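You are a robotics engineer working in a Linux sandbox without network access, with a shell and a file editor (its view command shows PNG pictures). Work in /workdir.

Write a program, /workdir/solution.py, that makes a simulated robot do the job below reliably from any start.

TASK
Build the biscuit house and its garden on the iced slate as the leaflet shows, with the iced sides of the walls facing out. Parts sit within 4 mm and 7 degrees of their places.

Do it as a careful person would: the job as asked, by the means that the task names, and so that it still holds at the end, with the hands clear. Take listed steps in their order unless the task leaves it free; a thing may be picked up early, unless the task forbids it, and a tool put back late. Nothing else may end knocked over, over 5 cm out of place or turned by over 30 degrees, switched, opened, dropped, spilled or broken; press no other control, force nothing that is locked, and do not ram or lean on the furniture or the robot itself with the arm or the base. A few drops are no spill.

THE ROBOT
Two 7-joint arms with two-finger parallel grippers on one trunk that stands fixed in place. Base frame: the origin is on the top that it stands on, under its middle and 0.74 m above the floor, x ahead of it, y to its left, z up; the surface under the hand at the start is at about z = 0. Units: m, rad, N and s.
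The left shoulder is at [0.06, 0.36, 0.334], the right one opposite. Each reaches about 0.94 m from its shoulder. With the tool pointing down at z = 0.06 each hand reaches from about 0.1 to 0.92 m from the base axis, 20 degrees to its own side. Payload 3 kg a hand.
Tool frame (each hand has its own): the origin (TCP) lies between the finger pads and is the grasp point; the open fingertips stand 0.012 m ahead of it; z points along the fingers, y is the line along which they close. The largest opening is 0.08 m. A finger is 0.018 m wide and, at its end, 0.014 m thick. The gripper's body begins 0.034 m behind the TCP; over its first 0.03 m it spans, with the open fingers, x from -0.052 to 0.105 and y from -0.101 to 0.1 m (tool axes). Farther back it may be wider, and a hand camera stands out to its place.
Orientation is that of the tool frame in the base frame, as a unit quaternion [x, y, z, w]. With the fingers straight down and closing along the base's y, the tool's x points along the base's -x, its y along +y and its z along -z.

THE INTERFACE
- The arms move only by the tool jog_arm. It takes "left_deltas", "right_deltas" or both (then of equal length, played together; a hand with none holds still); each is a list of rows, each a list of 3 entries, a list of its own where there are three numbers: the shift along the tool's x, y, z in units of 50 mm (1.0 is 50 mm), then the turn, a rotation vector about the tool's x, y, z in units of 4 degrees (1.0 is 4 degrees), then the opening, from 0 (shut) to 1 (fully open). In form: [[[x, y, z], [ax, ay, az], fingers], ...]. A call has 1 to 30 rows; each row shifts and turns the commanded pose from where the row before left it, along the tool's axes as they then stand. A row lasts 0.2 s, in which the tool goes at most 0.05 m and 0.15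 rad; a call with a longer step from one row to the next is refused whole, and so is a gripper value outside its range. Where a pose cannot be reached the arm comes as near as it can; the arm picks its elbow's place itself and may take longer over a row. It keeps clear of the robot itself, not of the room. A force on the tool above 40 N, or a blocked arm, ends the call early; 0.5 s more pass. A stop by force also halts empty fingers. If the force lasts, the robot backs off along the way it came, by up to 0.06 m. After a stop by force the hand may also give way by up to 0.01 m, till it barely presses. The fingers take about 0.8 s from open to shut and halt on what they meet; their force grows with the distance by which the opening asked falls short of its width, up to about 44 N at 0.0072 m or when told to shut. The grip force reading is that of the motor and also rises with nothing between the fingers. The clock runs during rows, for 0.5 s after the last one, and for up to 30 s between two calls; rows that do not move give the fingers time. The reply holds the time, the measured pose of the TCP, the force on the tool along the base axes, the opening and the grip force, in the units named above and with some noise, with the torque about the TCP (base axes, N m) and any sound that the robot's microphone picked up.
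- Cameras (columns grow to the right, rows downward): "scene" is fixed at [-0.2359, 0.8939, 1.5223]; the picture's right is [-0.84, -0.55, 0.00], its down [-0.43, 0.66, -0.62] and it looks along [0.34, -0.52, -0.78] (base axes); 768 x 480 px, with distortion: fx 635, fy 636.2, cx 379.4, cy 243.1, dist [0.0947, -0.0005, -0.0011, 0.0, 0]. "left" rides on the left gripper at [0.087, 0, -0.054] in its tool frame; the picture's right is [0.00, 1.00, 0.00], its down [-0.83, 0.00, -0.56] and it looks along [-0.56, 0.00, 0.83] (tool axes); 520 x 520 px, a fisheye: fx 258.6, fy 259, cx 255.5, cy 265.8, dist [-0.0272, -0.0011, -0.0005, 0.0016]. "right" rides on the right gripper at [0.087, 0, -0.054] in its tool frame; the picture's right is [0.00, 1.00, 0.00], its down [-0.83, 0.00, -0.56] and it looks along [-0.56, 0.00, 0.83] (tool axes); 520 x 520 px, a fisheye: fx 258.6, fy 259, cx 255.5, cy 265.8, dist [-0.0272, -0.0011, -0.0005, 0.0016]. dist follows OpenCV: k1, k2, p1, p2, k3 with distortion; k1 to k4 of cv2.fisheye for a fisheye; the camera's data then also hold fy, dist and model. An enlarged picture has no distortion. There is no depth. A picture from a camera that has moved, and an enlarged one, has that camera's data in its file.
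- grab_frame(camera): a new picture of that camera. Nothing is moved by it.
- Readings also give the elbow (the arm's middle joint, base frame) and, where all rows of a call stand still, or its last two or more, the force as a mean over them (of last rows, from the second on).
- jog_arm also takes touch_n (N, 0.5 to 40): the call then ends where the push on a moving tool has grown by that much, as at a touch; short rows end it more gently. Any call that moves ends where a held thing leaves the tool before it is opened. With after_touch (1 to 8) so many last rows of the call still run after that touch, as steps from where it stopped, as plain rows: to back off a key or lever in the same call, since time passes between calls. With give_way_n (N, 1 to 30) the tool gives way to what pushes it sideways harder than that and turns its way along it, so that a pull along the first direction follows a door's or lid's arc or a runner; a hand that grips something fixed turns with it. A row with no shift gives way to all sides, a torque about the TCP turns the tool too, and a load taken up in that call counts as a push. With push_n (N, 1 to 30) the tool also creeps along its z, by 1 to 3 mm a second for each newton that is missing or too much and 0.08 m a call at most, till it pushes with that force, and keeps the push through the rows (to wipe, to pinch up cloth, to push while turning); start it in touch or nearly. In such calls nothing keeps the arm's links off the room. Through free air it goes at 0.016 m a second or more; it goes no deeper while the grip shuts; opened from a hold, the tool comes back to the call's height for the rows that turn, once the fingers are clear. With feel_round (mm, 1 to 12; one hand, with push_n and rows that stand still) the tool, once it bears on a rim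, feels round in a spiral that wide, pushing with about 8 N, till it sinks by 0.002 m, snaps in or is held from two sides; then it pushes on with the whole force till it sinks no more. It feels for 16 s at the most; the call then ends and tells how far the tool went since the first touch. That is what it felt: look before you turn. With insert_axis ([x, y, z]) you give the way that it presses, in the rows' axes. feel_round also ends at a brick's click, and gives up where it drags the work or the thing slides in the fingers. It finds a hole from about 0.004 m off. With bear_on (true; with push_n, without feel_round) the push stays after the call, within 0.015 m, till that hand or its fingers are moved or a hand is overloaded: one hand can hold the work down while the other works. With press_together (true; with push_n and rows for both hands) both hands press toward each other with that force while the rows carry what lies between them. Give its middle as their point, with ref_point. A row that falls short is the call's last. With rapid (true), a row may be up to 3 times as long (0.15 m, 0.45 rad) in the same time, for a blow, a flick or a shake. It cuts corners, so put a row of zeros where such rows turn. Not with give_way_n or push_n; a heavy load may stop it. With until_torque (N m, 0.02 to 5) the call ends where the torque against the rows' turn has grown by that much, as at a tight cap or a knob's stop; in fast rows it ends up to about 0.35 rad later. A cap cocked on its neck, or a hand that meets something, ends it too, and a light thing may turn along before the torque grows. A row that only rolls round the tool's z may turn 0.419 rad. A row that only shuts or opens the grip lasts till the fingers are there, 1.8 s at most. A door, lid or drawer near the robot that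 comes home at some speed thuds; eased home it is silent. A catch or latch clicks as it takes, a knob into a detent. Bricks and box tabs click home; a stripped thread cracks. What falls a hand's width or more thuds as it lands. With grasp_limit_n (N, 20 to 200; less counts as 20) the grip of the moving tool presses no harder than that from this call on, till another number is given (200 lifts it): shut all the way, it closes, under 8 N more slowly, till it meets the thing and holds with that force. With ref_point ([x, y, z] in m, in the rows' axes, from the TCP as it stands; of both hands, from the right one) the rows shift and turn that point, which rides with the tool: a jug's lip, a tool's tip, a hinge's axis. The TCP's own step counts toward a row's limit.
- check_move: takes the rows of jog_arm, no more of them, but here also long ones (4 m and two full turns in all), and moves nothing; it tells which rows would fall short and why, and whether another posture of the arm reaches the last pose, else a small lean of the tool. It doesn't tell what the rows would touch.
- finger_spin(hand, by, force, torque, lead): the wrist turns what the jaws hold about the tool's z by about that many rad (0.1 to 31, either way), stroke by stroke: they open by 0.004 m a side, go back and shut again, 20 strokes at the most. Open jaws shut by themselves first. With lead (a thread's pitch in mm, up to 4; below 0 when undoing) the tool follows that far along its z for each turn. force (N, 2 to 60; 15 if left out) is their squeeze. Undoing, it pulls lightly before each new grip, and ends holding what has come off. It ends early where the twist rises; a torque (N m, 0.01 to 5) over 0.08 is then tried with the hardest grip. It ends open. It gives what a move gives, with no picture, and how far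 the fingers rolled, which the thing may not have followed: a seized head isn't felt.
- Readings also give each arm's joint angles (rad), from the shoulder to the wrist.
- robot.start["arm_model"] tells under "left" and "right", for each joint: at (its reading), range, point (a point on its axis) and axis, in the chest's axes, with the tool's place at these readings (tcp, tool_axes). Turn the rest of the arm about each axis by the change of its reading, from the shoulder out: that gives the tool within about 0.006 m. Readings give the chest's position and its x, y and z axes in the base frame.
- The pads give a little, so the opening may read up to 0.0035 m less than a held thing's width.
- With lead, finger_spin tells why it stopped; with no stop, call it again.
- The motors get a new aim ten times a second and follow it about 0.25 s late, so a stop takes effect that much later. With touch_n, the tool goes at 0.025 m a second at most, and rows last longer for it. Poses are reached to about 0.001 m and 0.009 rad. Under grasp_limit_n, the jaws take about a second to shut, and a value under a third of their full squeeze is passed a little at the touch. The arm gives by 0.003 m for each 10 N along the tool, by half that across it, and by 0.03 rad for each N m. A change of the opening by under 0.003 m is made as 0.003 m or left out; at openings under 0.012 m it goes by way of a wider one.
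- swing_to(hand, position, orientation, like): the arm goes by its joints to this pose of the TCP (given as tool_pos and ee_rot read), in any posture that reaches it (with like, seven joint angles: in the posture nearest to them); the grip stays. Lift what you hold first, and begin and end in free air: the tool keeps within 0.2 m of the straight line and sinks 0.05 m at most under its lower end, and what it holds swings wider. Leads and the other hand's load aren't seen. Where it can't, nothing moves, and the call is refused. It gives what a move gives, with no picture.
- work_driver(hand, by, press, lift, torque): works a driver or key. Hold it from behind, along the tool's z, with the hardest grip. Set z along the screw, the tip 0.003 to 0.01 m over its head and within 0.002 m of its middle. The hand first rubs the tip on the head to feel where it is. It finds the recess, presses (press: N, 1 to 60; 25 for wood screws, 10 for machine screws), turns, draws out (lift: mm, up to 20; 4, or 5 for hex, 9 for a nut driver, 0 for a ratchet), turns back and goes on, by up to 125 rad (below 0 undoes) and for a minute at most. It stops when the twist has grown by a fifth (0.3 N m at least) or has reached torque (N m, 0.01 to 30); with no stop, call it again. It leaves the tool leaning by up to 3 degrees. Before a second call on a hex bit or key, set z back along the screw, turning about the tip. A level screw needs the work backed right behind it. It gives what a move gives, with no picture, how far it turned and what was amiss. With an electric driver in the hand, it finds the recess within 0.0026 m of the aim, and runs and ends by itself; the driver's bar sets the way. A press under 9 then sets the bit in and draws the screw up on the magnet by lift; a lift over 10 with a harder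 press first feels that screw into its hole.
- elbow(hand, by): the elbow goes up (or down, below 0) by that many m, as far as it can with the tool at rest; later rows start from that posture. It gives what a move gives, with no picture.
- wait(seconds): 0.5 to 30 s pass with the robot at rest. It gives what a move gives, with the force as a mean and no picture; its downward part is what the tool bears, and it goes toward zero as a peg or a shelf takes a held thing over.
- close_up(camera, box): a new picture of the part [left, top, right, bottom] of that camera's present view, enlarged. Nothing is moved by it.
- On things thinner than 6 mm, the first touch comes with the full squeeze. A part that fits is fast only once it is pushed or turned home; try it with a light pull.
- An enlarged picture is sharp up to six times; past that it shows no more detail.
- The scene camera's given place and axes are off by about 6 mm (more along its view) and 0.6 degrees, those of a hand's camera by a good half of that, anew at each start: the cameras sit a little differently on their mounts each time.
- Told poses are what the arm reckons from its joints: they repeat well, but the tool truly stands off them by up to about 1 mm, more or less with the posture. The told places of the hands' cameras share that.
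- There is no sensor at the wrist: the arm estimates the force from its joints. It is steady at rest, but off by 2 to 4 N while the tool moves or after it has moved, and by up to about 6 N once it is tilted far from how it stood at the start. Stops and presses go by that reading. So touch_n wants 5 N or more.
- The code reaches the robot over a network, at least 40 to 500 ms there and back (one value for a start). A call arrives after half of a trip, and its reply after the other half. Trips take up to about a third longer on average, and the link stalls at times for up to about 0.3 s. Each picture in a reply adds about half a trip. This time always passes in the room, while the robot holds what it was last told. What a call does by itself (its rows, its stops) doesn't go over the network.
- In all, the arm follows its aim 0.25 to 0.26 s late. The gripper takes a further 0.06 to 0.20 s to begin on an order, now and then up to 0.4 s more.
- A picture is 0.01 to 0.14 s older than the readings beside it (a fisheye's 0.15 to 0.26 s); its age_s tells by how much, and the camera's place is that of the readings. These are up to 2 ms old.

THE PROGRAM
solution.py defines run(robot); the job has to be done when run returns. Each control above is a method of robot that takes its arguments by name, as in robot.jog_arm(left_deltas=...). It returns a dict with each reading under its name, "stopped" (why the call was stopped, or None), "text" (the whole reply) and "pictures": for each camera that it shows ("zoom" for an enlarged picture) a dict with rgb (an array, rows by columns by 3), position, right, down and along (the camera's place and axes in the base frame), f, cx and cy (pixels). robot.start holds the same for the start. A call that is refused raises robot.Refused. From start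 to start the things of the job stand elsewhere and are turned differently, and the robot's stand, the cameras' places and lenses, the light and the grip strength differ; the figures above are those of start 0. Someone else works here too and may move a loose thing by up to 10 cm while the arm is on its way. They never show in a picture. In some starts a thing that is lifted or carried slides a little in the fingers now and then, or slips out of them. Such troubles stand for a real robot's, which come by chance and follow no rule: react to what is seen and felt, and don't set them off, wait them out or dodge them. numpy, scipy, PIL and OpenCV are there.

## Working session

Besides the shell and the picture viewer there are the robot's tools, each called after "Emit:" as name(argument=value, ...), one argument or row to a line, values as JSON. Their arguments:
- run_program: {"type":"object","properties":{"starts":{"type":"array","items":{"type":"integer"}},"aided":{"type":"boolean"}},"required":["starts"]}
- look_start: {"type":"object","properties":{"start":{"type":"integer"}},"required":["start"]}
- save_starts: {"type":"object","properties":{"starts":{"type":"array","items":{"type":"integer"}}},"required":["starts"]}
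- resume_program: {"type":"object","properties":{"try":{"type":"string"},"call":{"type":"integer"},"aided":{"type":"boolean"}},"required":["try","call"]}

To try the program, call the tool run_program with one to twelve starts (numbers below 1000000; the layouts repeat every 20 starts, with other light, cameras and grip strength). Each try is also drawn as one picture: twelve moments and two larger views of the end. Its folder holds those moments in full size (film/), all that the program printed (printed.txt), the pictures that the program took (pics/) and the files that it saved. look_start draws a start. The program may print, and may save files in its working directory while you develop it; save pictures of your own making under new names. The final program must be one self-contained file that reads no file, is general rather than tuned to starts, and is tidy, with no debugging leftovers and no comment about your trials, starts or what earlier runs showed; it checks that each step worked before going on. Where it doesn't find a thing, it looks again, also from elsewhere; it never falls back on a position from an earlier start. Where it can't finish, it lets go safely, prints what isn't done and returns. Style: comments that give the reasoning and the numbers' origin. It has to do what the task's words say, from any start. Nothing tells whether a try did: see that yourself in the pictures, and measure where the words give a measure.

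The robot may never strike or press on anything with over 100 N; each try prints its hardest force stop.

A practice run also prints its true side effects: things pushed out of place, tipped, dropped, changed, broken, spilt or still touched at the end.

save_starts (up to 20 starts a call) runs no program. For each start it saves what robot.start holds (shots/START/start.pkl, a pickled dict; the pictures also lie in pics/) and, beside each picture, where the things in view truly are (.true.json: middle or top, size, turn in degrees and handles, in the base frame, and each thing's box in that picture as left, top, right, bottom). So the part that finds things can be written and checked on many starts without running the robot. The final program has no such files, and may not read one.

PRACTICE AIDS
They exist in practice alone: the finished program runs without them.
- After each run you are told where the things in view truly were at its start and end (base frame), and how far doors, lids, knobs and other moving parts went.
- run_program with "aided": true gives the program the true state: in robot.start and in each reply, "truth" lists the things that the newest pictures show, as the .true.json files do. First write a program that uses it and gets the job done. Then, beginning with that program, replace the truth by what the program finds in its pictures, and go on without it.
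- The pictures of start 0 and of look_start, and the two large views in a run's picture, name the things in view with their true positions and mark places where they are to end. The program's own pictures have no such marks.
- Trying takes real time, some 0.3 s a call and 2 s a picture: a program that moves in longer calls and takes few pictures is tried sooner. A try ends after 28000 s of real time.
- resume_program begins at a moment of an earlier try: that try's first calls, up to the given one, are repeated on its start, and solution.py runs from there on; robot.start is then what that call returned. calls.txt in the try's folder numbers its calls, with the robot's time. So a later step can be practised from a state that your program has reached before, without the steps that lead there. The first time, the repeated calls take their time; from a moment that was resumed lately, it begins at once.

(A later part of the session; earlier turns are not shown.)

```bash
cd /workdir && cat src/k_building.py
```

```text
# ---------------------------------------------------------------- building

TOLERANCE = 0.0032, radians(5.5)    # the task's 4 mm and 7 degrees, less what measuring may be off by
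SEATED = 0.003, radians(4)          # a part is let go only this near the end of its way
MENDABLE = 0.008, radians(31)       # a part this near its place is set right without lifting it out
# After a jam the aim is varied by about half the play of a groove, along the slate's axes.
RETRIES = [(0, 0), (0, 0), (0.0007, 0.0007), (-0.0007, -0.0007)]
AWKWARD = 4.5       # the cost of a plan with several clearances near their least
SPARE_MOVES = 24    # for staging, mending and mishaps; more than a good run ever needs


class Builder:
    def __init__(self, robot):
        by_hand = {}
        for hand in HANDS:
            by_hand[hand] = Arm(hand, robot, by_hand)
        self.arms = list(by_hand.values())
        self.scene = Scene(self.arms)
        self.pilot = Pilot(self.scene)
        self.lookout = Lookout(self.arms, self.pilot)
        self.steps = leaflet()
        self.places = [place for step in self.steps for place in step]
        self.mishaps = Trouble, robot.Refused
        self.taken_from = None      # for the part in a hand: the arm's postures, its pose and the grasp then
        self.pinched_at = []        # where the fingers have closed since they last let go of something
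        self.must_review = self.must_survey = False

    def holder(self):
        return next((arm for arm in self.arms if arm.load), None)

    def prepare(self):
        views = [view for arm in self.arms for view in self.lookout.calibrate(arm)]
        self.lookout.survey(self.places, views)
        self.scene.remember(views)

    def open_places(self):
        """Those of the first step that is not yet done."""
        return next(filter(None, ([place for place in step if not place.is_done] for step in self.steps)), [])

    def build(self):
        """Fills the places in their order. What is built is measured again after a step of several
        parts and before any mending; after a mishap the other parts are looked for anew, too."""
        impasses = 0
        for _ in range(len(self.places) + SPARE_MOVES):
            try:
                views = self.review() if self.must_review else []
                empty = [place for place in self.places if not place.part]
                if self.must_survey and empty and not self.holder():
                    self.lookout.survey(empty, views + self.lookout.all_bench_views(-25 * impasses))
                    self.must_survey = False
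                if not (places := self.open_places()):
                    return
                place = min(places, key=lambda place: place.is_deferred)
                self.fill(place)
                impasses = 0
                if place.part and (not place.is_done or places == [place] and places not in self.steps):
                    self.must_review = True
            except self.mishaps as mishap:
                note("TROUBLE", mishap)
                impasses += isinstance(mishap, Impasse)
                if impasses == 3:
                    raise
                print("Looking again: %s." % mishap)
                self.must_review = self.must_survey = True

    def errors(self, part, place):
        return deviation(part.kind, part.pose, self.scene.slate @ place.pose)

    def plan(self, part, way, failures=(), options=None):
        holder = self.holder()
        return plan_move(self.scene, [holder] if holder else self.arms, part, self.scene.slate @ way, failures, options,
                         held=holder and (holder.grasp, holder.gap))

    def best_plan(self, parts, place):
        """The plan for one of these parts to reach the place, by one hand or else by two, and that part.
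        Without a plan, it gives the part that has fallen, if any."""
        plans = [(plan, part) for part in parts if (plan := self.plan(part, place.way, place.failures))]
        if plans:
            return min(plans, key=lambda choice: choice[0].cost)
        part = min(parts, key=lambda part: part.pose[2, 2])
        if self.holder() or part.is_upright or part.kind not in PANELS:
            return None, part
        return plan_handover(self.scene, self.arms, part, self.scene.slate @ place.way, place.failures), part

    def fill(self, place):
        """Makes one move towards filling this place."""
        holder = self.holder()
        parts = [holder.load] if holder else [part for part in self.scene.parts if not part.place]
        parts = [part for part in parts if part.kind is place.kind]
        if holder and (place.part or not parts or len(place.failures) % 2 == 0):
            return self.put_back()      # a second failure calls for a new grasp
        if place.part:
            return self.mend(place.part, place)
        if not parts:
            raise Impasse("no %s was found" % place.kind.name)
        for part in parts:
            if not holder and is_within(self.errors(part, place), MENDABLE):
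                return self.judge(part, place)
        plan, part = self.best_plan(parts, place)
        if holder:
            return self.deliver(plan, place) if plan else self.put_back()
        if not (plan or place.is_deferred) and any(other.kind is not place.kind for other in self.open_places()):
            place.is_deferred = True        # taking the step's other parts away may make room
            return
        if (not plan or plan.cost > AWKWARD + 2 * bool(plan.sequel)) and self.ease(part, place, plan):
            return
        if not plan:
            raise Impasse("no grasp suits the %s" % place.kind.name)
        note("PLAN", part.kind.name, plan.arm.hand, round(plan.cost, 2), show(plan.grasp))
        if self.grip(plan, part):
            self.deliver(self.hand_over(plan, place) if plan.sequel else plan, place)

    def deliver(self, plan, place):
        place.failures.append((plan.arm, plan.grasp))       # it counts as one until it has worked
        self.carry(plan)
        self.put(plan, place, place.way)
        place.failures.pop()

    def hand_over(self, offer, place):
        """Passes the fallen biscuit that one hand has just gripped to the other hand; gives that one's plan."""
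        giver, taker, part = offer.arm, offer.arm.other, offer.arm.load
        note("OFFER", part.kind.name, giver.hand, round(offer.cost, 2), show(offer.grasp), show(offer.sequel.grasp))
        place.failures.append((giver, offer.grasp))
        self.carry(offer)
        self.lookout.gauge_aloft(giver)
        if part.kind is WALL and part.pose[2, 1] > 0 and self.lookout.is_upside_down(giver):
            (postures, pose, grasp), flip = self.taken_from, turned(WALL, np.eye(4), pi * Y)
            giver.grasp, self.taken_from = flip @ giver.grasp, (postures, pose @ flip, flip @ grasp)
        offer = plan_handover(self.scene, self.arms, part, self.scene.slate @ place.way, ())
        taker.set_fingers(TAKING_GAP)
        if not (offer and self.pilot.visit(giver, offer.putting) and self.pilot.go(taker, offer.sequel.taking[0])):
            raise Trouble("the hands can't meet")
        plan, away = offer.sequel, shift(z=-STAND_OFF)
        note("TAKE", round(offer.cost, 2), show(offer.grasp), show(plan.grasp))
        for distance in (0.03, 0.0):
            taker.rest()
            tool = self.lookout.offered(giver)[0] @ plan.grasp
            taker.move(tool @ shift(z=-0.025), tool @ shift(z=-distance), pace=SLOW, guard=GUARD)
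        if apart(taker.pose, tool)[0] < 0.004:
            taker.pinch([0])
        note(" took", taker.gap, show(inv(tool) @ taker.pose))
        if not 0.002 < taker.gap < plan.width + 0.004:
            taker.set_fingers(TAKING_GAP)
            taker.move(taker.pose @ away, pace=SLOW)
            raise Trouble("the other hand did not get hold of the %s" % part.kind.name)
        giver.load, taker.load, taker.hold = None, part, (taker.gap, taker.squeeze)
        taker.grasp, self.taken_from = plan.grasp, (plan.putting, self.scene.slate @ place.pose, plan.grasp)
        giver.set_fingers(offer.opening)
        for arm in (giver, taker):
            arm.move(arm.pose @ shift(z=-0.02), pace=SLOW)
            arm.move(arm.pose @ shift(z=0.02) @ away)
        place.failures.pop()
        return plan

    def mend(self, part, place):
        """Takes a part that sits a little off, lifts it by 2 mm and sets it right."""
        way = [raised(place.pose, 0.002)] * 2 + [place.pose]
        plan = self.plan(part, way)
        note("MEND", part.kind.name, np.round(self.errors(part, place), 4), plan and (plan.arm.hand, round(plan.cost, 2), show(plan.grasp)))
        place.mendings += 1 if plan else 2
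        if not plan:
            self.judge(part, place)
        elif self.grip(plan, part):
            self.put(plan, place, way)

    def ease(self, part, place, awkward_plan):
        """Prepares a part that no grasp brings to its place, or only an awkward one: it is set down
        elsewhere, a neighbour is taken out of the way, or it is shoved into the open. Tells whether
        one of these was tried."""
        scene, seat = self.scene, (self.scene.slate @ place.pose)[:3, 3]

        def is_easier():
            plan = self.best_plan([part], place)[0]
            return plan and (not awkward_plan or plan.cost < awkward_plan.cost - 1)

        if part.kind is STICK and abs(part.pose[2, 2]) < 0.1:       # either end may be its top
            scene.lay(part, turned(STICK, part.pose, pi * X))
            if is_easier():
                return True
        if part.kind is ROLL and self.draw_out(part, is_easier) or not awkward_plan and self.stage(part, is_easier):
            return True
        neighbours = sorted((p for p in scene.parts if p.kind.is_loose and not p.place and p is not part
                             and min(norm(p.middle - part.middle), norm(p.middle - seat)) < 0.15 + part.kind.radius),
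                            key=lambda p: norm(p.middle - part.middle))
        for neighbour in neighbours:
            scene.parts.remove(neighbour)
            is_in_the_way = is_easier()
            scene.parts.append(neighbour)
            if is_in_the_way and self.stage(neighbour, is_easier):
                return True
        place.shoves += 1
        if (part.kind in STARS or part.pose[2, 2] < 0.9) and place.shoves <= (3 if awkward_plan else 7) \
                and self.shove(part):
            return True
        # It may take more than one neighbour to make room.
        return not awkward_plan and any(self.stage(p, lambda: norm(p.middle - part.middle) > 0.2) for p in neighbours)

    def stage(self, part, is_helpful):
        """Moves a part to a free spot, upright or lying, if there is one where that helps."""
        scene, kind, start, flat = self.scene, part.kind, part.pose, lying_flat(part)
        lying = shift(*-part.middle[:2], -apply(flat, kind.mesh.points)[:, 2].min()) @ flat
        stances = [np.eye(4)] * (kind.is_loose or kind in (ROOF, ROLL))
        stances += [turn(a * Z) @ lying for a in around(6) if (kind.is_round or kind in PANELS) and start[2, 2] < 0.9]
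        solids = scene.solids(without=part) + scene.columns
        options = sorted(((grasp, width, cost) for grasp, width, cost in any_grasps(part)
                          if np.isfinite(crowding([start @ grasp], width + 0.006, solids))), key=lambda option: option[2])
        for spot, stance in itertools.product(scene.free_spots(part)[:4] if options else [], stances):
            stop = shift(*spot) @ stance
            way = [inv(scene.slate) @ raised(stop, height) for height in (0.015, 0.006, 0.001)]
            plan = self.plan(part, way, options=options[:80] if kind in PANELS else None)
            scene.lay(part, stop)
            helps, part.pose = plan and plan.cost < AWKWARD + 2 * (kind in PANELS) and is_helpful(), start
            if helps:
                note("STAGE", kind.name, plan.arm.hand, round(plan.cost, 2), np.round(spot, 3), show(plan.grasp))
                if self.grip(plan, part):
                    self.lift(plan.arm)
                    self.set_down(plan.putting, plan.arm.kinematics.forward(plan.putting[-1])[0][0])
                return True
        return False

    def draw_out(self, part, is_helpful):
        """Draws the roll along its rests by an end, if that helps: a light pinch there would not carry it.
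        Once past the farther rest, it tips down to the board by about 6 degrees."""
        scene, start = self.scene, part.pose
        is_on_rests = part.is_upright and start[2, 3] - scene.floor(part.middle) > ROLL.rest / 2
        for length in (0.055, -0.055, 0.032, -0.032):
            stop = shift(*length * level(yaw_of(start))) @ start
            way = [raised(pose, 0.001) for pose in (start, blend(start, stop, 0.5), stop)]
            plan = plan_move(scene, self.arms, part, way, options=grasps(part, roll_grips(math.copysign(0.055, length))))
            tipped = turn(is_on_rests * np.sign(length * (abs(length) - ROLL_RESTS)) * radians(6) * Y)
            scene.lay(part, stop @ tipped)
            helps, part.pose = plan and is_helpful(), start
            if helps:
                note("DRAW", plan.arm.hand, round(plan.cost, 2), length, show(plan.grasp))
                if self.grip(plan, part):
                    arm = plan.arm
                    arm.move(*(pose @ inv(start) @ arm.pose for pose in way), pace=SLOW, guard=2 * GUARD)
                    scene.lay(part, raised(arm.pose @ inv(arm.grasp), -0.002) @ tipped)
                    scene.parts.append(part)
                    self.let_go(arm, plan.opening)
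                return True
        return False

    def shove(self, part):
        """Moves a part into the open with a fingertip; tells whether there was a way to try that."""
        plan, step = plan_shove(self.scene, self.arms, part)
        if not plan:
            return False
        note("SHOVE", part.kind.name, plan.arm.hand, round(plan.cost, 2), step.round(3), show(part.pose @ plan.grasp), plan.opening)
        arm, planned, middle = plan.arm, part.pose @ plan.grasp, part.middle
        is_on_top = not plan.width
        self.approach(plan, part, raised(planned, APPROACH))
        tool = shift(*part.middle - middle) @ planned
        self.descend(arm, raised(tool, 0.008 * is_on_top), part)
        if is_on_top:
            arm.move(raised(tool, -0.004), pace=CREEP, guard=GUARD)
            note(" touch", show(inv(shift(*tool[:3, 3])) @ shift(*arm.pose[:3, 3])))
            tool = raised(arm.pose, -0.0012)        # about 5 N, by the arm's give
        arm.move(tool, shift(*step) @ tool, pace=SLOW, guard=GUARD * (3 if is_on_top else 1))
        part.pose = shift(*arm.pose[:2, 3] - tool[:2, 3]) @ part.pose
        arm.move(shift(*0.01 * Z - 0.003 * unit(step)) @ arm.pose, pace=SLOW)
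        arm.move(raised(arm.pose, APPROACH))
        self.must_review = self.must_survey = True
        return True

    def approach(self, plan, part, tool, pinches=()):
        """Brings the hand to this pose over the part, and measures the part from there."""
        is_there = self.pilot.visit(plan.arm, plan.taking)
        if is_there and pinches:
            plan.arm.set_exactly(pinches[-1] + round(plan.opening - pinches[-1], 3))
        else:
            plan.arm.opening = plan.opening
        if not (is_there and (plan.arm.move(tool) or plan.arm.move(tool, pace=SLOW, guard=GUARD))):
            self.scene.dead_ends.append((plan.arm, tool))
            raise Trouble("the way to the %s is blocked" % part.kind.name)
        if not self.lookout.confirm(plan.arm, part):
            raise Trouble("the %s is no longer where it was seen" % part.kind.name)

    def descend(self, arm, tool, part):
        """The last of the way to a part. The force reading may jump by itself, but not twice at one spot."""
        if not any(arm.move(tool, pace=SLOW, guard=GUARD) or apart(arm.pose, tool)[0] < 0.002 for _ in range(2)):
            self.scene.dead_ends.append((arm, tool))
            arm.move(backed_off(arm.pose, APPROACH))
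            raise Trouble("the hand met something on its way to the %s" % part.kind.name)

    def grip(self, plan, part):
        """Closes the fingers on the part. Gives False if it lies so differently that the plan is void."""
        arm, planned, name = plan.arm, part.pose, part.kind.name
        # Each pinch that has left the part lying here makes the next one deeper.
        deeper = 0.0003 * sum(norm(spot - part.middle) < 0.005 for spot in self.pinched_at)
        pinches = [plan.width - short - deeper for short in part.kind.pinches]
        self.approach(plan, part, backed_off(part.pose @ plan.grasp, APPROACH), pinches)
        tool = part.pose @ plan.grasp
        if part.kind in (STICK, SNOWMAN) and part.is_upright:       # its own turn doesn't matter
            tool = shift(*part.pose[:3, 3] - planned[:3, 3]) @ planned @ plan.grasp
        solids = self.scene.solids(without=part).grown(-0.001)      # measuring again shifts it by about that
        if not is_within(apart(tool, planned @ plan.grasp), (0.006, radians(8))) \
                or np.isinf(crowding([tool], arm.opening, solids, part.solids)):
            return False
        arm.move(backed_off(tool, 0.025))
        arm.settle(backed_off(tool, 0.025), 0.0007)
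        self.descend(arm, tool, part)
        arm.pinch(pinches or [0])
        note(" grip", round(arm.gap, 4), plan.width, show(inv(tool) @ arm.pose))
        if not 0.8 * plan.width - 0.003 < arm.gap < plan.width + 0.004:
            self.let_go(arm, plan.opening)
            raise Trouble("the fingers did not get hold of the %s" % name)
        arm.load, arm.grasp, arm.hold = part, inv(part.pose) @ arm.pose, (arm.gap, arm.squeeze)
        self.taken_from = plan.taking, part.pose, arm.grasp
        self.pinched_at.append(part.middle)
        self.scene.parts.remove(part)
        if part.place:
            part.place.part, part.place = None, None
        return True

    def lift(self, arm):
        """Draws the part slowly out of its rack, and takes it up to the top of the hand's way down."""
        top = arm.kinematics.forward(self.taken_from[0][0])[0][0]
        if arm.pose[2, 3] < top[2, 3] - 0.025:
            arm.move(raised(arm.pose, 0.02), pace=SLOW)
            arm.move(raised(arm.pose, top[2, 3] - arm.pose[2, 3]))

    def carry(self, plan):
        self.lift(plan.arm)
        if not self.pilot.visit(plan.arm, plan.putting):
            raise Trouble("the way to the slate is blocked")

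    def let_go(self, arm, opening):
        arm.load, self.pinched_at = None, []
        arm.set_fingers(max(opening, 0.016))
        arm.move(backed_off(arm.pose, 0.025), pace=SLOW)
        arm.move(backed_off(arm.pose, APPROACH - 0.025))

    def put_back(self):
        """Returns the part in the hand to where it was taken. The hand finds its old pose more exactly
        than a picture tells the grasp, so that only counts where the part has clearly slid."""
        postures, pose, grasp = self.taken_from
        if not is_within(apart(grasp, self.holder().grasp), (0.004, radians(4))):
            grasp = self.holder().grasp
        self.set_down(postures, raised(pose @ grasp, 0.001))

    def set_down(self, postures, tool):
        """Sets the part in the hand down on the bench, or into its rack, at this pose of the tool."""
        arm = self.holder()
        part = arm.load
        note("SET DOWN", part.kind.name)
        if not self.pilot.visit(arm, postures):
            raise Trouble("the way to the bench is blocked")
        arm.move(raised(tool, min(0.09, arm.pose[2, 3] - tool[2, 3])))
        if arm.move(raised(tool, 0.025), pace=SLOW, guard=GUARD):
            arm.settle(raised(tool, 0.025))
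        if not arm.move(tool, pace=CREEP, guard=GUARD) and not part.kind.is_loose:
            arm.feel_in()
        self.scene.lay(part, arm.pose @ inv(arm.grasp))
        self.scene.parts.append(part)
        self.let_go(arm, arm.gap + 2 * RELEASE_ROOM + 0.002)

    def put(self, plan, place, way):
        """Lowers the part in the hand along this way, lets it go at its end and looks at it there."""
        arm, part, scene = plan.arm, plan.arm.load, self.scene
        kind = part.kind
        planned = arm.kinematics.forward(plan.putting[-1])[0][0]

        def tool_at(pose):
            return min((scene.slate @ pose @ turn(angle * Z) @ arm.grasp for angle in kind.turns),
                       key=lambda tool: apart(tool, planned)[1])

        def is_at(pose, limits):
            return is_within(apart(arm.pose, tool_at(pose)), limits)

        def bring(*poses, pace=SLOW):
            """A part that sits far otherwise than planned would take the hand among the other things."""
            if not is_within(apart(tool_at(end), planned), (0.025, radians(20))) \
                    or np.isinf(crowding([backed_off(tool_at(end), 0.002)], arm.gap + 0.002, scene.solids())):
                raise Trouble("the %s has shifted in the fingers" % kind.name)
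            return arm.move(*map(tool_at, poses), pace=pace, guard=None if pace == FAST else GUARD)

        *upper, hover, mouth, end = way
        self.lookout.post_watcher(arm, Part(kind, scene.slate @ place.pose), np.r_[[arm.joints], plan.putting])
        self.lookout.gauge(arm, is_known=False)
        if arm.pose[2, 3] > tool_at(way[0])[2, 3] + 0.02 and not bring(raised(way[0], 0.015), pace=FAST):
            raise Trouble("the way down to the slate is blocked")
        for pose in upper:
            bring(pose)
        for offset in RETRIES:
            for _ in range(3):
                bring(hover)
                views = self.lookout.gauge(arm)
                if is_at(hover, (0.002, radians(2))):
                    break
            aim = shift(*offset) @ self.stick_offset(place, views)
            bring(aim @ mouth)
            arm.settle(tool_at(aim @ mouth))
            bring(aim @ blend(mouth, end, min(1, 0.010 / apart(mouth, end)[0])), end, pace=CREEP)
            if place.is_slot and arm.pose[2, 3] > tool_at(end)[2, 3] + 0.003:
                arm.feel_in()
            self.lookout.gauge(arm)
            note(" seated", kind.name, show(inv(tool_at(end) @ inv(arm.grasp)) @ part.pose))
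            if is_within(deviation(kind, part.pose, scene.slate @ end), SEATED):
                break
            arm.move(raised(arm.pose, mouth[2, 3] - (inv(scene.slate) @ part.pose)[2, 3]), pace=SLOW)
        else:
            raise Trouble("the %s does not go into its place" % kind.name)
        if not place.is_slot and not is_at(end, (0.001, radians(1.5))):
            arm.move(tool_at(end), pace=CREEP, guard=GUARD)
        part.pose = scene.slate @ place.pose @ inv(end) @ inv(scene.slate) @ arm.pose @ inv(arm.grasp)
        scene.parts.append(part)
        self.let_go(arm, arm.gap + 2 * RELEASE_ROOM + 0.002)
        if not self.lookout.inspect(arm, part, place):
            raise Trouble("the %s did not stay in its place" % kind.name)
        self.judge(part, place)

    def stick_offset(self, place, views):
        """For a part of the tree: how far the stick's top leans off the socket, in the slate's frame."""
        stick = self.scene.trunk()
        if not (stick and place.is_in_tree):
            return np.eye(4)
        solids = self.scene.part_solids(stick) + self.holder().load.solids + SLATE_SOLIDS.at(self.scene.slate)
        upright = self.scene.slate @ shift(*SOCKET, SEAT)
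        pose, agreed = refine(STICK, upright, views, [0.0003, 0.0003, 0.0003, 0.03, 0.03, 1e-6], solids,
                              frame=upright @ shift(z=0.006))
        keep("stick", STICK, pose, views, solids)
        top = apply(inv(upright) @ pose, (STICK_TOP - SEAT) * Z)
        note(" stick", round(agreed, 2), (1000 * top).round(1))
        return shift(*top[:2])

    def judge(self, part, place):
        """Counts a place as done if its part sits well, or if it sits near and mending has been tried enough."""
        errors = self.errors(part, place)
        place.part, part.place = (part, place) if is_within(errors, MENDABLE) else (None, None)
        place.is_done = is_within(errors, MENDABLE if place.mendings > 1 else TOLERANCE)
        note(" JUDGE", part.kind.name, show(inv(self.scene.slate @ place.pose) @ part.pose), np.round(errors, 4), place.is_done)

    def review(self):
        """Measures all that is built from several sides, and opens the places again where it is amiss.
        Walls under a roof and the lower parts of the tree can't be seen, but they can't have been
        moved either. Gives the views."""
        if self.holder():
            self.pilot.go(self.holder(), PARKING[0])
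        views = self.lookout.slate_views()
        built = [place for place in self.places if place.part]
        for i, place in enumerate(built):
            if any(p.is_in_tree and place.is_in_tree or (p.kind, place.kind) == (ROOF, WALL) for p in built[i + 1:]):
                continue
            if self.lookout.remeasure(place.part, place, views):
                self.judge(place.part, place)
            else:
                self.scene.parts.remove(place.part)
                place.part, place.is_done, self.must_survey = None, False, True
        self.must_review = False
        return views

    def finish(self):
        """Lets go of what is still held, takes the hands away and tells what is amiss."""
        try:
            if self.holder():
                self.put_back()
            for arm in self.arms:
                self.pilot.go(arm, PARKING[0])
        except self.mishaps as mishap:
            print("While clearing away: %s." % mishap)
        for place in self.places:
            if not place.part:
                print("Not done: the %s is not in its place." % place.kind.name)
            elif not is_within(errors := self.errors(place.part, place), TOLERANCE):
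                print("In doubt: the %s seems %.1f mm and %.0f degrees off."
                      % (place.kind.name, 1000 * errors[0], math.degrees(errors[1])))


def run(robot):
    builder = Builder(robot)
    try:
        builder.prepare()
        builder.build()
    except builder.mishaps as mishap:
        print("Stopped: %s." % mishap)
    builder.finish()
```

```bash
cd /workdir && cat dev/lib.py dev/cases.py dev/t20.py dev/hooks.py dev/lg.py
```

```text
import glob,pickle,json,os,sys,time,types
import numpy as np
np.set_printoptions(precision=4,suppress=True,linewidth=170)
for _f in sorted(glob.glob('/workdir/src/*.py')): exec(compile(open(_f).read(),_f,'exec'),globals())
def start_of(n): return pickle.load(open(f'/workdir/shots/{n%20}/start.pkl','rb'))
def truth(n):
    al={}
    for f in glob.glob(f'/workdir/shots/{n%20}/pics/*.true.json'):
        for x in json.load(open(f))['things']: al[(x['name'],tuple(x['centre']))]=x
    return list(al.values())
def thaw(d,eye):
    v=View.__new__(View);v.__dict__.update(d);l=Lens.__new__(Lens);l.__dict__.update(d['lens']);v.lens=l
    b=Solids();b.__dict__.update(d['robot_bodies']);v.robot_bodies=b;v.eye=eye;return v
def load_survey(d):
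    eyes={};out=[]
    for h,t,v in pickle.load(open(d+'/views.pkl','rb')):
        if h not in eyes:
            e=Eye.__new__(Eye);e.mount=inv(v['tool'])@v['told'];e.correction=np.eye(4);e.white=np.ones(3,np.float32);eyes[h]=e
        w=thaw(v,eyes[h]);w.lens.centre=w.lens.centre+(0 if w.lens.bend is None else np.array(FISHEYE_OFFSET));w.tag=t;w.hand=h;out.append(w)
    return out,eyes
SURVEYS=sorted(glob.glob('/workdir/runs/009_start*')+glob.glob('/workdir/runs/010_start*'))
def num(d): return int(d.split('start')[-1].split('_')[0].split('/')[0])
def save(ims,cols=None,f='/workdir/pics/m.png'):
    ims=[np.uint8(np.clip(i,0,255)) for i in ims];ims=[np.dstack([i]*3) if i.ndim==2 else i for i in ims]
    cols=cols or len(ims);h=max(i.shape[0] for i in ims);w=max(i.shape[1] for i in ims)
    m=np.zeros((h*((len(ims)+cols-1)//cols),w*cols,3),np.uint8)
    for k,i in enumerate(ims):m[k//cols*h:k//cols*h+i.shape[0],k%cols*w:k%cols*w+i.shape[1]]=i
    cv2.imwrite(f,m[...,::-1])
def six(T): return np.r_[T[:3,3]*1000,np.degrees(rotvec_of(T))].round(2)
KINDS={'door gable':DOOR_GABLE,'round window gable':WINDOW_GABLE,'biscuit wall':WALL,'biscuit roof':ROOF,'wafer roll':ROLL,'chocolate stick':STICK,'large star biscuit':STARS[0],'medium star biscuit':STARS[1],'small star biscuit':STARS[2],'tiny star biscuit':STARS[3],'meringue tip':TIP,'sugar snowman':SNOWMAN,'biscuit fence':FENCE}
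def true_parts(n):
    out=[]
    for x in truth(n):
        if x['name'] in KINDS:
            k=KINDS[x['name']];y=radians(x['yaw']+(90 if k is ROLL else 0));z=x['centre'][2]-x['size'][2]/2
            out.append((k,planar(*x['centre'][:2],z,y),x))
    return out
def calibrated(d):
    f=d+'/cal.pkl';vs,eyes=load_survey(d)
    if not os.path.exists(f):
        r={}
        for h in HANDS:
            mine=[v for v in vs if v.hand==h]
            s=calibrate(eyes[h],[v for v in mine if v.tag in('mid','calz','b0','b1','b3')],spot_slate(mine[0]));r[h]=(eyes[h].correction,s)
        pickle.dump(r,open(f,'wb'))
    r=pickle.load(open(f,'rb'))
    for h in HANDS:
        eyes[h].correction=r[h][0];g=np.array([(x,y,ICING_TOP) for x in np.arange(.03,.06,.004) for y in np.arange(-.03,.08,.004)])
        eyes[h].white=white_of([v for v in vs if v.hand==h and v.tag=='calz'],r[h][1])
    return vs,eyes,r['left'][1]
def mask(v,k,T):
    m=np.zeros(v.rgb.shape[:2],np.uint8)
    for f in k.mesh.faces: cv2.fillPoly(m,[np.int32(v.project(apply(T,f))*8)],1,shift=3)
    return m

PAL={'biscuit':(200,80,0),'wafer':(255,255,0),'chocolate':(120,0,200),'green':(0,220,0),'meringue':(0,255,255),'sugar':(255,255,255),'red':(255,0,0),'board':(110,110,110),'table':(60,60,60)}
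def classes(v): return sum(v.likeness(k)[...,None]*np.float32(c) for k,c in PAL.items())

def overlay(v,k,T,size=260,solids=Solids(),rad=None):
    c=v.project(apply(T,k.middle));r=(rad or k.radius*1.25)/v.pixel_size(apply(T,k.middle));sc=size/(2*r)
    M=np.float32([[sc,0,size/2-sc*c[0]],[0,sc,size/2-sc*c[1]]]);im=cv2.warpAffine(v.rgb,M,(size,size),flags=cv2.INTER_CUBIC)
    m=match_part(k,T,v,.001,solids);P=outline(k,T,v)[0]
    for p in v.project(apply(T,P)): cv2.circle(im,tuple(np.int32((M@np.r_[p,1])*8).tolist()),6,(0,0,255),-1,shift=3)
    for p,e in zip((m.pixels+m.peaks[:,None]*m.normals)[m.found],m.misses(T)): cv2.circle(im,tuple(np.int32((M@np.r_[p,1])*8).tolist()),6,(0,255,0) if abs(e)<2.5 else (255,0,0),-1,shift=3)
    return im[::-1,::-1].copy()

class FakeRobot:
    def __init__(s,n): s.start=start_of(n)
def true_scene(n):
    T={x['name']:x for x in truth(n)};sc=Scene([])
    sc.left_edge=.57;g=T["door gable"];s=T['chocolate stick'];sl=T['iced slate']
    G=planar(*g['centre'][:2],0,radians(g['yaw']+90));S=planar(*s['centre'][:2],0,radians(s['yaw']+90))
    sc.boards=[G@shift(-.036,-.052),S@shift(-.1,.095)];sc.slate=planar(*sl['centre'][:2],0,radians(sl['yaw']))
    sc.room=furniture(max(b[0,3] for b in sc.boards)+.14,-.58 if g['centre'][1]<.33 else -.53 if n==15 else -.48)+box(1.2,1.2,(-.1,0))
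    for k,P,x in true_parts(n):
        if k is ROOF:P[2,3]=.018
        if k is TIP and x['tilt']>45:P=shift(*x['centre'])@turn(-1.02*Z)@ALONG_X@shift(*-k.middle)
        sc.parts.append(Part(k,P));sc.racks+=k.rack.at(P)
    have=[p.kind for p in sc.parts]
    for k,P in((TIP,S@shift(-.09,0,.01)),(SNOWMAN,G@shift(-.135,-.13,.01)),(STARS[3],S@shift(-.18,0,.01))):
        if k not in have and sc.part_solids().distance(P[:3,3]+.005*Z)>.02:sc.parts.append(Part(k,P))
    return sc

ALLK={k.name:k for k in KINDS.values()}
def kept(run,call,tag=''):
    f=sorted(glob.glob('/workdir/runs/%s*/k/%04d_%s*.pkl'%(run,call,tag)))[0]
    tag,name,pose,vs,sol=pickle.load(open(f,'rb'));out=[]
    for d in vs:
        e=Eye.__new__(Eye);e.__dict__.update(d['eye']);v=thaw(d,e);v.rgb=cv2.imdecode(d['rgb'],1);out.append(v)
    S=Solids();S.__dict__.update(sol);return ALLK[name],pose,out,S
def dots(im,M,px,col,r=6):
    for p in px:
        if abs(p).max()<3000: cv2.circle(im,tuple(np.int32((M@np.r_[p,1])*8).tolist()),r,col,-1,shift=3)
def rect(half,z,mid=(0,0),n=40):
    t=np.linspace(-1,1,n);o=np.ones(n);return np.c_[np.r_[np.c_[t,o],np.c_[t,-o],np.c_[o,t],np.c_[-o,t]]*half+mid,np.full(4*n,z)]
def crop(v,c,rad,size):
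    p=v.project(c);r=rad/v.pixel_size(c);sc=size/(2*r);M=np.float32([[sc,0,size/2-sc*p[0]],[0,sc,size/2-sc*p[1]]])
    return cv2.warpAffine(v.rgb,M,(size,size),flags=cv2.INTER_CUBIC),M
def ov(run,call,tag='',size=520,rad=None):
    k,T,vs,S=kept(run,call,tag);return [overlay(v,k,T,size,S,rad) for v in vs]
def ovs(run,call,slate=None,tag='',size=520,rad=None):
    k,T,vs,S=kept(run,call,tag);out=[]
    for v in vs:
        im=overlay(v,k,T,size,S,rad)[::-1,::-1].copy()
        if slate is not None:
            _,M=crop(v,apply(T,k.middle),rad or k.radius*1.25,size)
            m=match_slate(v,slate,.0007,S.only(S.poses[:,2,3]>.03)+k.solids.at(T));P=apply(slate,slate_edges(apply(inv(slate),v.position))[0])
            dots(im,M,v.project(P),(255,0,255));e=np.abs(m.misses(slate))<2;mp=(m.pixels+m.peaks[:,None]*m.normals)[m.found];dots(im,M,mp[e],(0,255,255));dots(im,M,mp[~e],(255,128,0))
        out.append(im[::-1,::-1])
    return out
def state(run,call=None):
    fs=sorted(glob.glob('/workdir/runs/%s*/k/*_state.pkl'%run));f=fs[-1] if call is None else [x for x in fs if int(x.split('/')[-1][:4])<=call][-1]
    return pickle.load(open(f,'rb'))
class KinRobot:
    class Refused(Exception): pass
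    def __init__(s,n): s.start=start_of(n);s.swings=[]
def builder(run,call,n=None):
    d=state(run,call);b=Builder(KinRobot(num(run) if n is None else n));s=b.scene;P=[p for st in b.steps for p in st];K={p.kind.name:p.kind for p in P}
    for a,e,q in zip(b.arms,d['eyes'],d['joints']):a.eye.correction,a.eye.white=e;a.joints=q;a.pose=a.kinematics.forward(q)[0][0]
    s.left_edge=.57;s.slate,s.boards,s.area=d['slate'],d['boards'],d['area'];s.racks=Solids();s.racks.__dict__.update(d['racks']);s.room=Solids();s.room.__dict__.update(d['room'])
    for p,x in zip(P,d['done']):p.part=x or None
    for nm,T,i in d['parts']:
        p=Part(K[nm],T);s.parts.append(p)
        if i is not None:p.place=P[i];P[i].part=p;P[i].is_done=True
    return b,P
def swing_stats(a,q0,q1):
    Q=np.linspace(q0,q1,25);t,sp=a.kinematics.forward(Q);o=a.other.bodies()
    skin=COARSE_BODY_SKIN@np.swapaxes(t[:,:3,:3],1,2)+t[:,None,:3,3]
    def c(S): return min(S.distance(skin).min(),(S.distance(sp[:,MOVING_LINKS])-RADII[MOVING_LINKS]).min())
    p=t[:,:3,3];return np.array([c(o),c(MAST),a.kinematics.self_clearance(t,sp).min(),norm(p-np.linspace(p[0],p[-1],25),axis=1).max(),min(p[0,2],p[-1,2])-p[:,2].min(),a.kinematics.slack(q1),np.abs(q1-q0).max()])
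import re
def at_call(run,call):
    """Builder with the scene of the last fill and the joints at this call."""
    b,P=builder(run,call);A={a.hand:a for a in b.arms}
    for l in open('/workdir/runs/%s/trace.txt'%run):
        w=l.split()
        if int(w[0])>call:break
        a=A[w[4]];a.joints=np.array(re.findall(r'\[([^\]]*)\]',l)[1].split(),float);a.pose=a.kinematics.forward(a.joints)[0][0]
    return b,P
def parts_of(arm,q,S):
    t,sp=arm.kinematics.forward(q);skin=COARSE_BODY_SKIN@np.swapaxes(t[:,:3,:3],1,2)+t[:,None,:3,3]
    return np.round([S.distance(skin).min(),(S.distance(sp[:,MOVING_LINKS])-RADII[MOVING_LINKS]).min()],3)
import sys;sys.path.insert(0,'/workdir/dev')
from lib import *
CASES={80:('chocolate stick',),81:('door gable',),84:('wall',),85:('round window gable',),86:('wall',),87:('snowman',),88:('wall',),89:('wall',)}
def case(n,run='030'):
    b,P=builder('%s_start%d'%(run,n),None)
    place=next(p for p in P if not p.part)
    parts=[p for p in b.scene.parts if p.kind is place.kind and not p.place]
    part=min(parts,key=lambda p:p.pose[2,2])
    return b,P,place,part
exec(open('/workdir/dev/lib.py').read())
def true_builder(n):
    b=Builder(KinRobot(n));t=true_scene(n);t.columns=b.scene.columns;b.scene.__dict__.update(t.__dict__);return b
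def breakdown(b,P,p,way):
    sc=b.scene;S=sc.solids(without=p)+sc.columns;a=P.arm;F=b.scene.solids()+MAST
    tk=[backed_off(p.pose@P.grasp,d) for d in(APPROACH,.025,0)];end=a.kinematics.forward(P.putting[-1])[0][0]
    sp=min((turn(x*Z) for x in p.kind.turns),key=lambda s:apart(sc.slate@way[-1]@s@P.grasp,end)[1]);pu=[sc.slate@w@sp@P.grasp for w in way]
    g=[c for G,w,c in grasps(p) if np.allclose(G,P.grasp)][0]
    return 'g%.1f c%.1f,%.1f k%.1f,%.1f'%(g,crowding(tk[1:],P.width+2*FINGER_ROOM,S,p.solids),crowding([backed_off(pu[-1],.025)]+pu[1:],P.width+2*RELEASE_ROOM,S),column(a,tk[::2],F)[0],column(a,[pu[0],pu[-1]],F)[0])
if __name__=='__main__':
  for n in map(int,sys.argv[1:]):
    b=true_builder(n);sc=b.scene;o=[];t0=time.time()
    for pl in b.places:
            c=[p for p in sc.parts if p.kind is pl.kind and not p.place]
            if not c:continue
            P,p=min([(b.plan(p,pl.way),p) for p in c],key=lambda q:q[0].cost if q[0] else 99)
            lean=P and np.degrees(np.arctan2(P.grasp[2,0],-P.grasp[2,2]))
            o.append(pl.kind.name[:6]+(' %s %.1f/%.0f (%s)'%(P.arm.hand[0],P.cost,lean,breakdown(b,P,p,pl.way)) if P else ' NONE!!! %s'%p.pose[:3,3].round(3))) if not P or P.cost>2.5 else 0
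            p.pose=sc.slate@pl.pose;p.place=pl
    print(n,round(time.time()-t0),'; '.join(o),flush=True)


# ---- development hooks
import pickle,time,traceback,os
np.set_printoptions(precision=4,suppress=True,linewidth=200)
LOG=open('log.txt','w');CALLS=[0];T0=time.time();CLOCK=[0]
os.makedirs('k',exist_ok=True)
TROUBLES=[0]
def note(*w):
    TROUBLES[0]+=w[0]=='TROUBLE'
    print('%4d'%CALLS[0],*w,file=LOG,flush=True)
def show(T): return '['+' '.join('%.1f'%v for v in np.r_[T[:3,3]*1000,np.degrees(rotvec_of(T))])+']'
def freeze(v): return {k:x for k,x in v.__dict__.items() if k not in('open_pixels','colour_odds')}|{'lens':v.lens.__dict__,'eye':{k:x for k,x in v.eye.__dict__.items() if k!='lens'},'robot_bodies':v.robot_bodies.__dict__,'rgb':cv2.imencode('.png',v.rgb)[1]}
def keep(tag,kind,pose,views,solids):
    pickle.dump((tag,kind.name,pose,[freeze(v) for v in views],solids.__dict__),open('k/%04d_%s_%s.pkl'%(CALLS[0],tag,kind.name.replace(' ','')),'wb'))
TRACE=open('trace.txt','w')
USUAL=('head pan','clock','left_','right_','chest','stops so far','left joints allow','right joints allow')
CAP=[7500];MAXT=[4]
class Cap(BaseException): pass
_call=Arm.call
def call(self,control,**a):
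    CALLS[0]+=1
    if time.time()-T0>CAP[0] or TROUBLES[0]>MAXT[0]: raise Cap()
    try: r=_call(self,control,**a)
    except Trouble:
        note('SLIP at',control,self.hand,show(self.pose),'other',show(self.other.pose),'clock',CLOCK[0]);raise
    CLOCK[0]=r.get('clock',CLOCK[0])
    odd=[l for l in r['text'].splitlines() if not l.startswith(USUAL)]
    print(CALLS[0],CLOCK[0],round(time.time()-T0),control,self.hand,show(self.pose),self.joints,a.get('like') and np.array(a['like']),self.gap,r.get(self.hand+'_ft_force'),odd if control not in('close_up','grab_frame') else '',file=TRACE,flush=True)
    if control not in('close_up','grab_frame','check_move') and odd: note('   !!',control,self.hand,' | '.join(odd)[:330],'F',r.get(self.hand+'_ft_force'),'gap',self.gap)
    return r
Arm.call=call
_read=Scene.read_bench
def read_bench(self,views):
    keep('survey',WALL,self.slate,views,self.part_solids());_read(self,views)
Scene.read_bench=read_bench
def all_places(b): return b.places
def dump_state(b):
    s=b.scene;P=all_places(b)
    pickle.dump(dict(eyes=[(a.eye.correction,a.eye.white) for a in b.arms],slate=s.slate,boards=s.boards,racks=s.racks.__dict__,room=s.room.__dict__,area=s.area,joints=[a.joints for a in b.arms],
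        parts=[(p.kind.name,p.pose,P.index(p.place) if p.place in P else None) for p in s.parts],done=[p.part is not None for p in P]),open('k/%04d_state.pkl'%CALLS[0],'wb'))
def load_state(b,f):
    d=pickle.load(open(f,'rb'));s=b.scene;P=all_places(b);K={p.kind.name:p.kind for p in P}
    for a,e in zip(b.arms,d['eyes']):a.eye.correction,a.eye.white=e
    s.left_edge=.57;s.slate,s.boards,s.area=d['slate'],d['boards'],d['area'];s.racks=Solids();s.racks.__dict__.update(d['racks']);s.room=Solids();s.room.__dict__.update(d['room'])
    s.parts=[]
    for p,x in zip(P,d['done']):p.part=x or None
    for n,T,i in d['parts']:
        p=Part(K[n],T);s.parts.append(p)
        if i is not None:p.place=P[i];P[i].part=p;P[i].is_done=True
    return d
_fill=Builder.fill
def fill(self,place):
    dump_state(self);note('== FILL',place.kind.name,'clock',CLOCK[0],'real',round(time.time()-T0));return _fill(self,place)
Builder.fill=fill
def layout(robot):
    return min(range(20),key=lambda n:norm(np.subtract(pickle.load(open('/workdir/shots/%d/start.pkl'%n,'rb'))['left_tool_pos'],robot.start['left_tool_pos'])))
_run=run
def run(robot):
    note('cwd',os.getcwd(),'layout',int(os.getcwd().split('start')[-1].split('_')[0])%20)
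    try:_run(robot)
    except Cap: note('CAP');print('dev cap')
    except Exception: note(traceback.format_exc());print(traceback.format_exc()[-600:])
    note('END real',round(time.time()-T0),'cpu',round(time.process_time()),'MB',__import__('resource').getrusage(0).ru_maxrss//1000)
import sys,re,glob
f=glob.glob('/workdir/runs/%s_start%s/log.txt'%tuple(sys.argv[1].split(':')))[0]
a,b=(int(x) for x in sys.argv[2:4]) if len(sys.argv)>3 else (0,99999)
drop=sys.argv[4] if len(sys.argv)>4 else ' fit |  slate |icing|felt|^ *\\d+ stopped'
last=None;n=0
for l in open(f):
    m=re.match(r' *(\d+) ',l)
    if m and not a<=int(m[1])<=b: continue
    if re.search(drop,l): continue
    if '!!' in l:
        l=re.sub(r'head pan, ?tilt: \[.*?\]( \| )?','',l)
        l=re.sub(r"(left|right) joints allow a turn about the tool's z of: \[.*?\]( \| )?",'',l)
        if re.search(r'(left|right) +F ',l): continue
        l=re.sub(r'; the commanded pose.*?(?= F |$)','',l).replace('the force on the tool changed by as much as was asked','touch').replace('jog_arm ','')
        l=re.sub(r'stopped in (row \d+) \(\w+ hand\)',r'\1',l)
    l=re.sub(r' +',' ',l.rstrip()).replace(', ',',').replace('-0.0,','0,').replace('0.0,','0,')
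    k=l.split(' ',2)[-1] if l.startswith(' ') else l.split(' ',1)[-1]
    if k==last: n+=1;continue
    if n: print('   x%d'%(n+1))
    last=k;n=0;print(l[:230])
```

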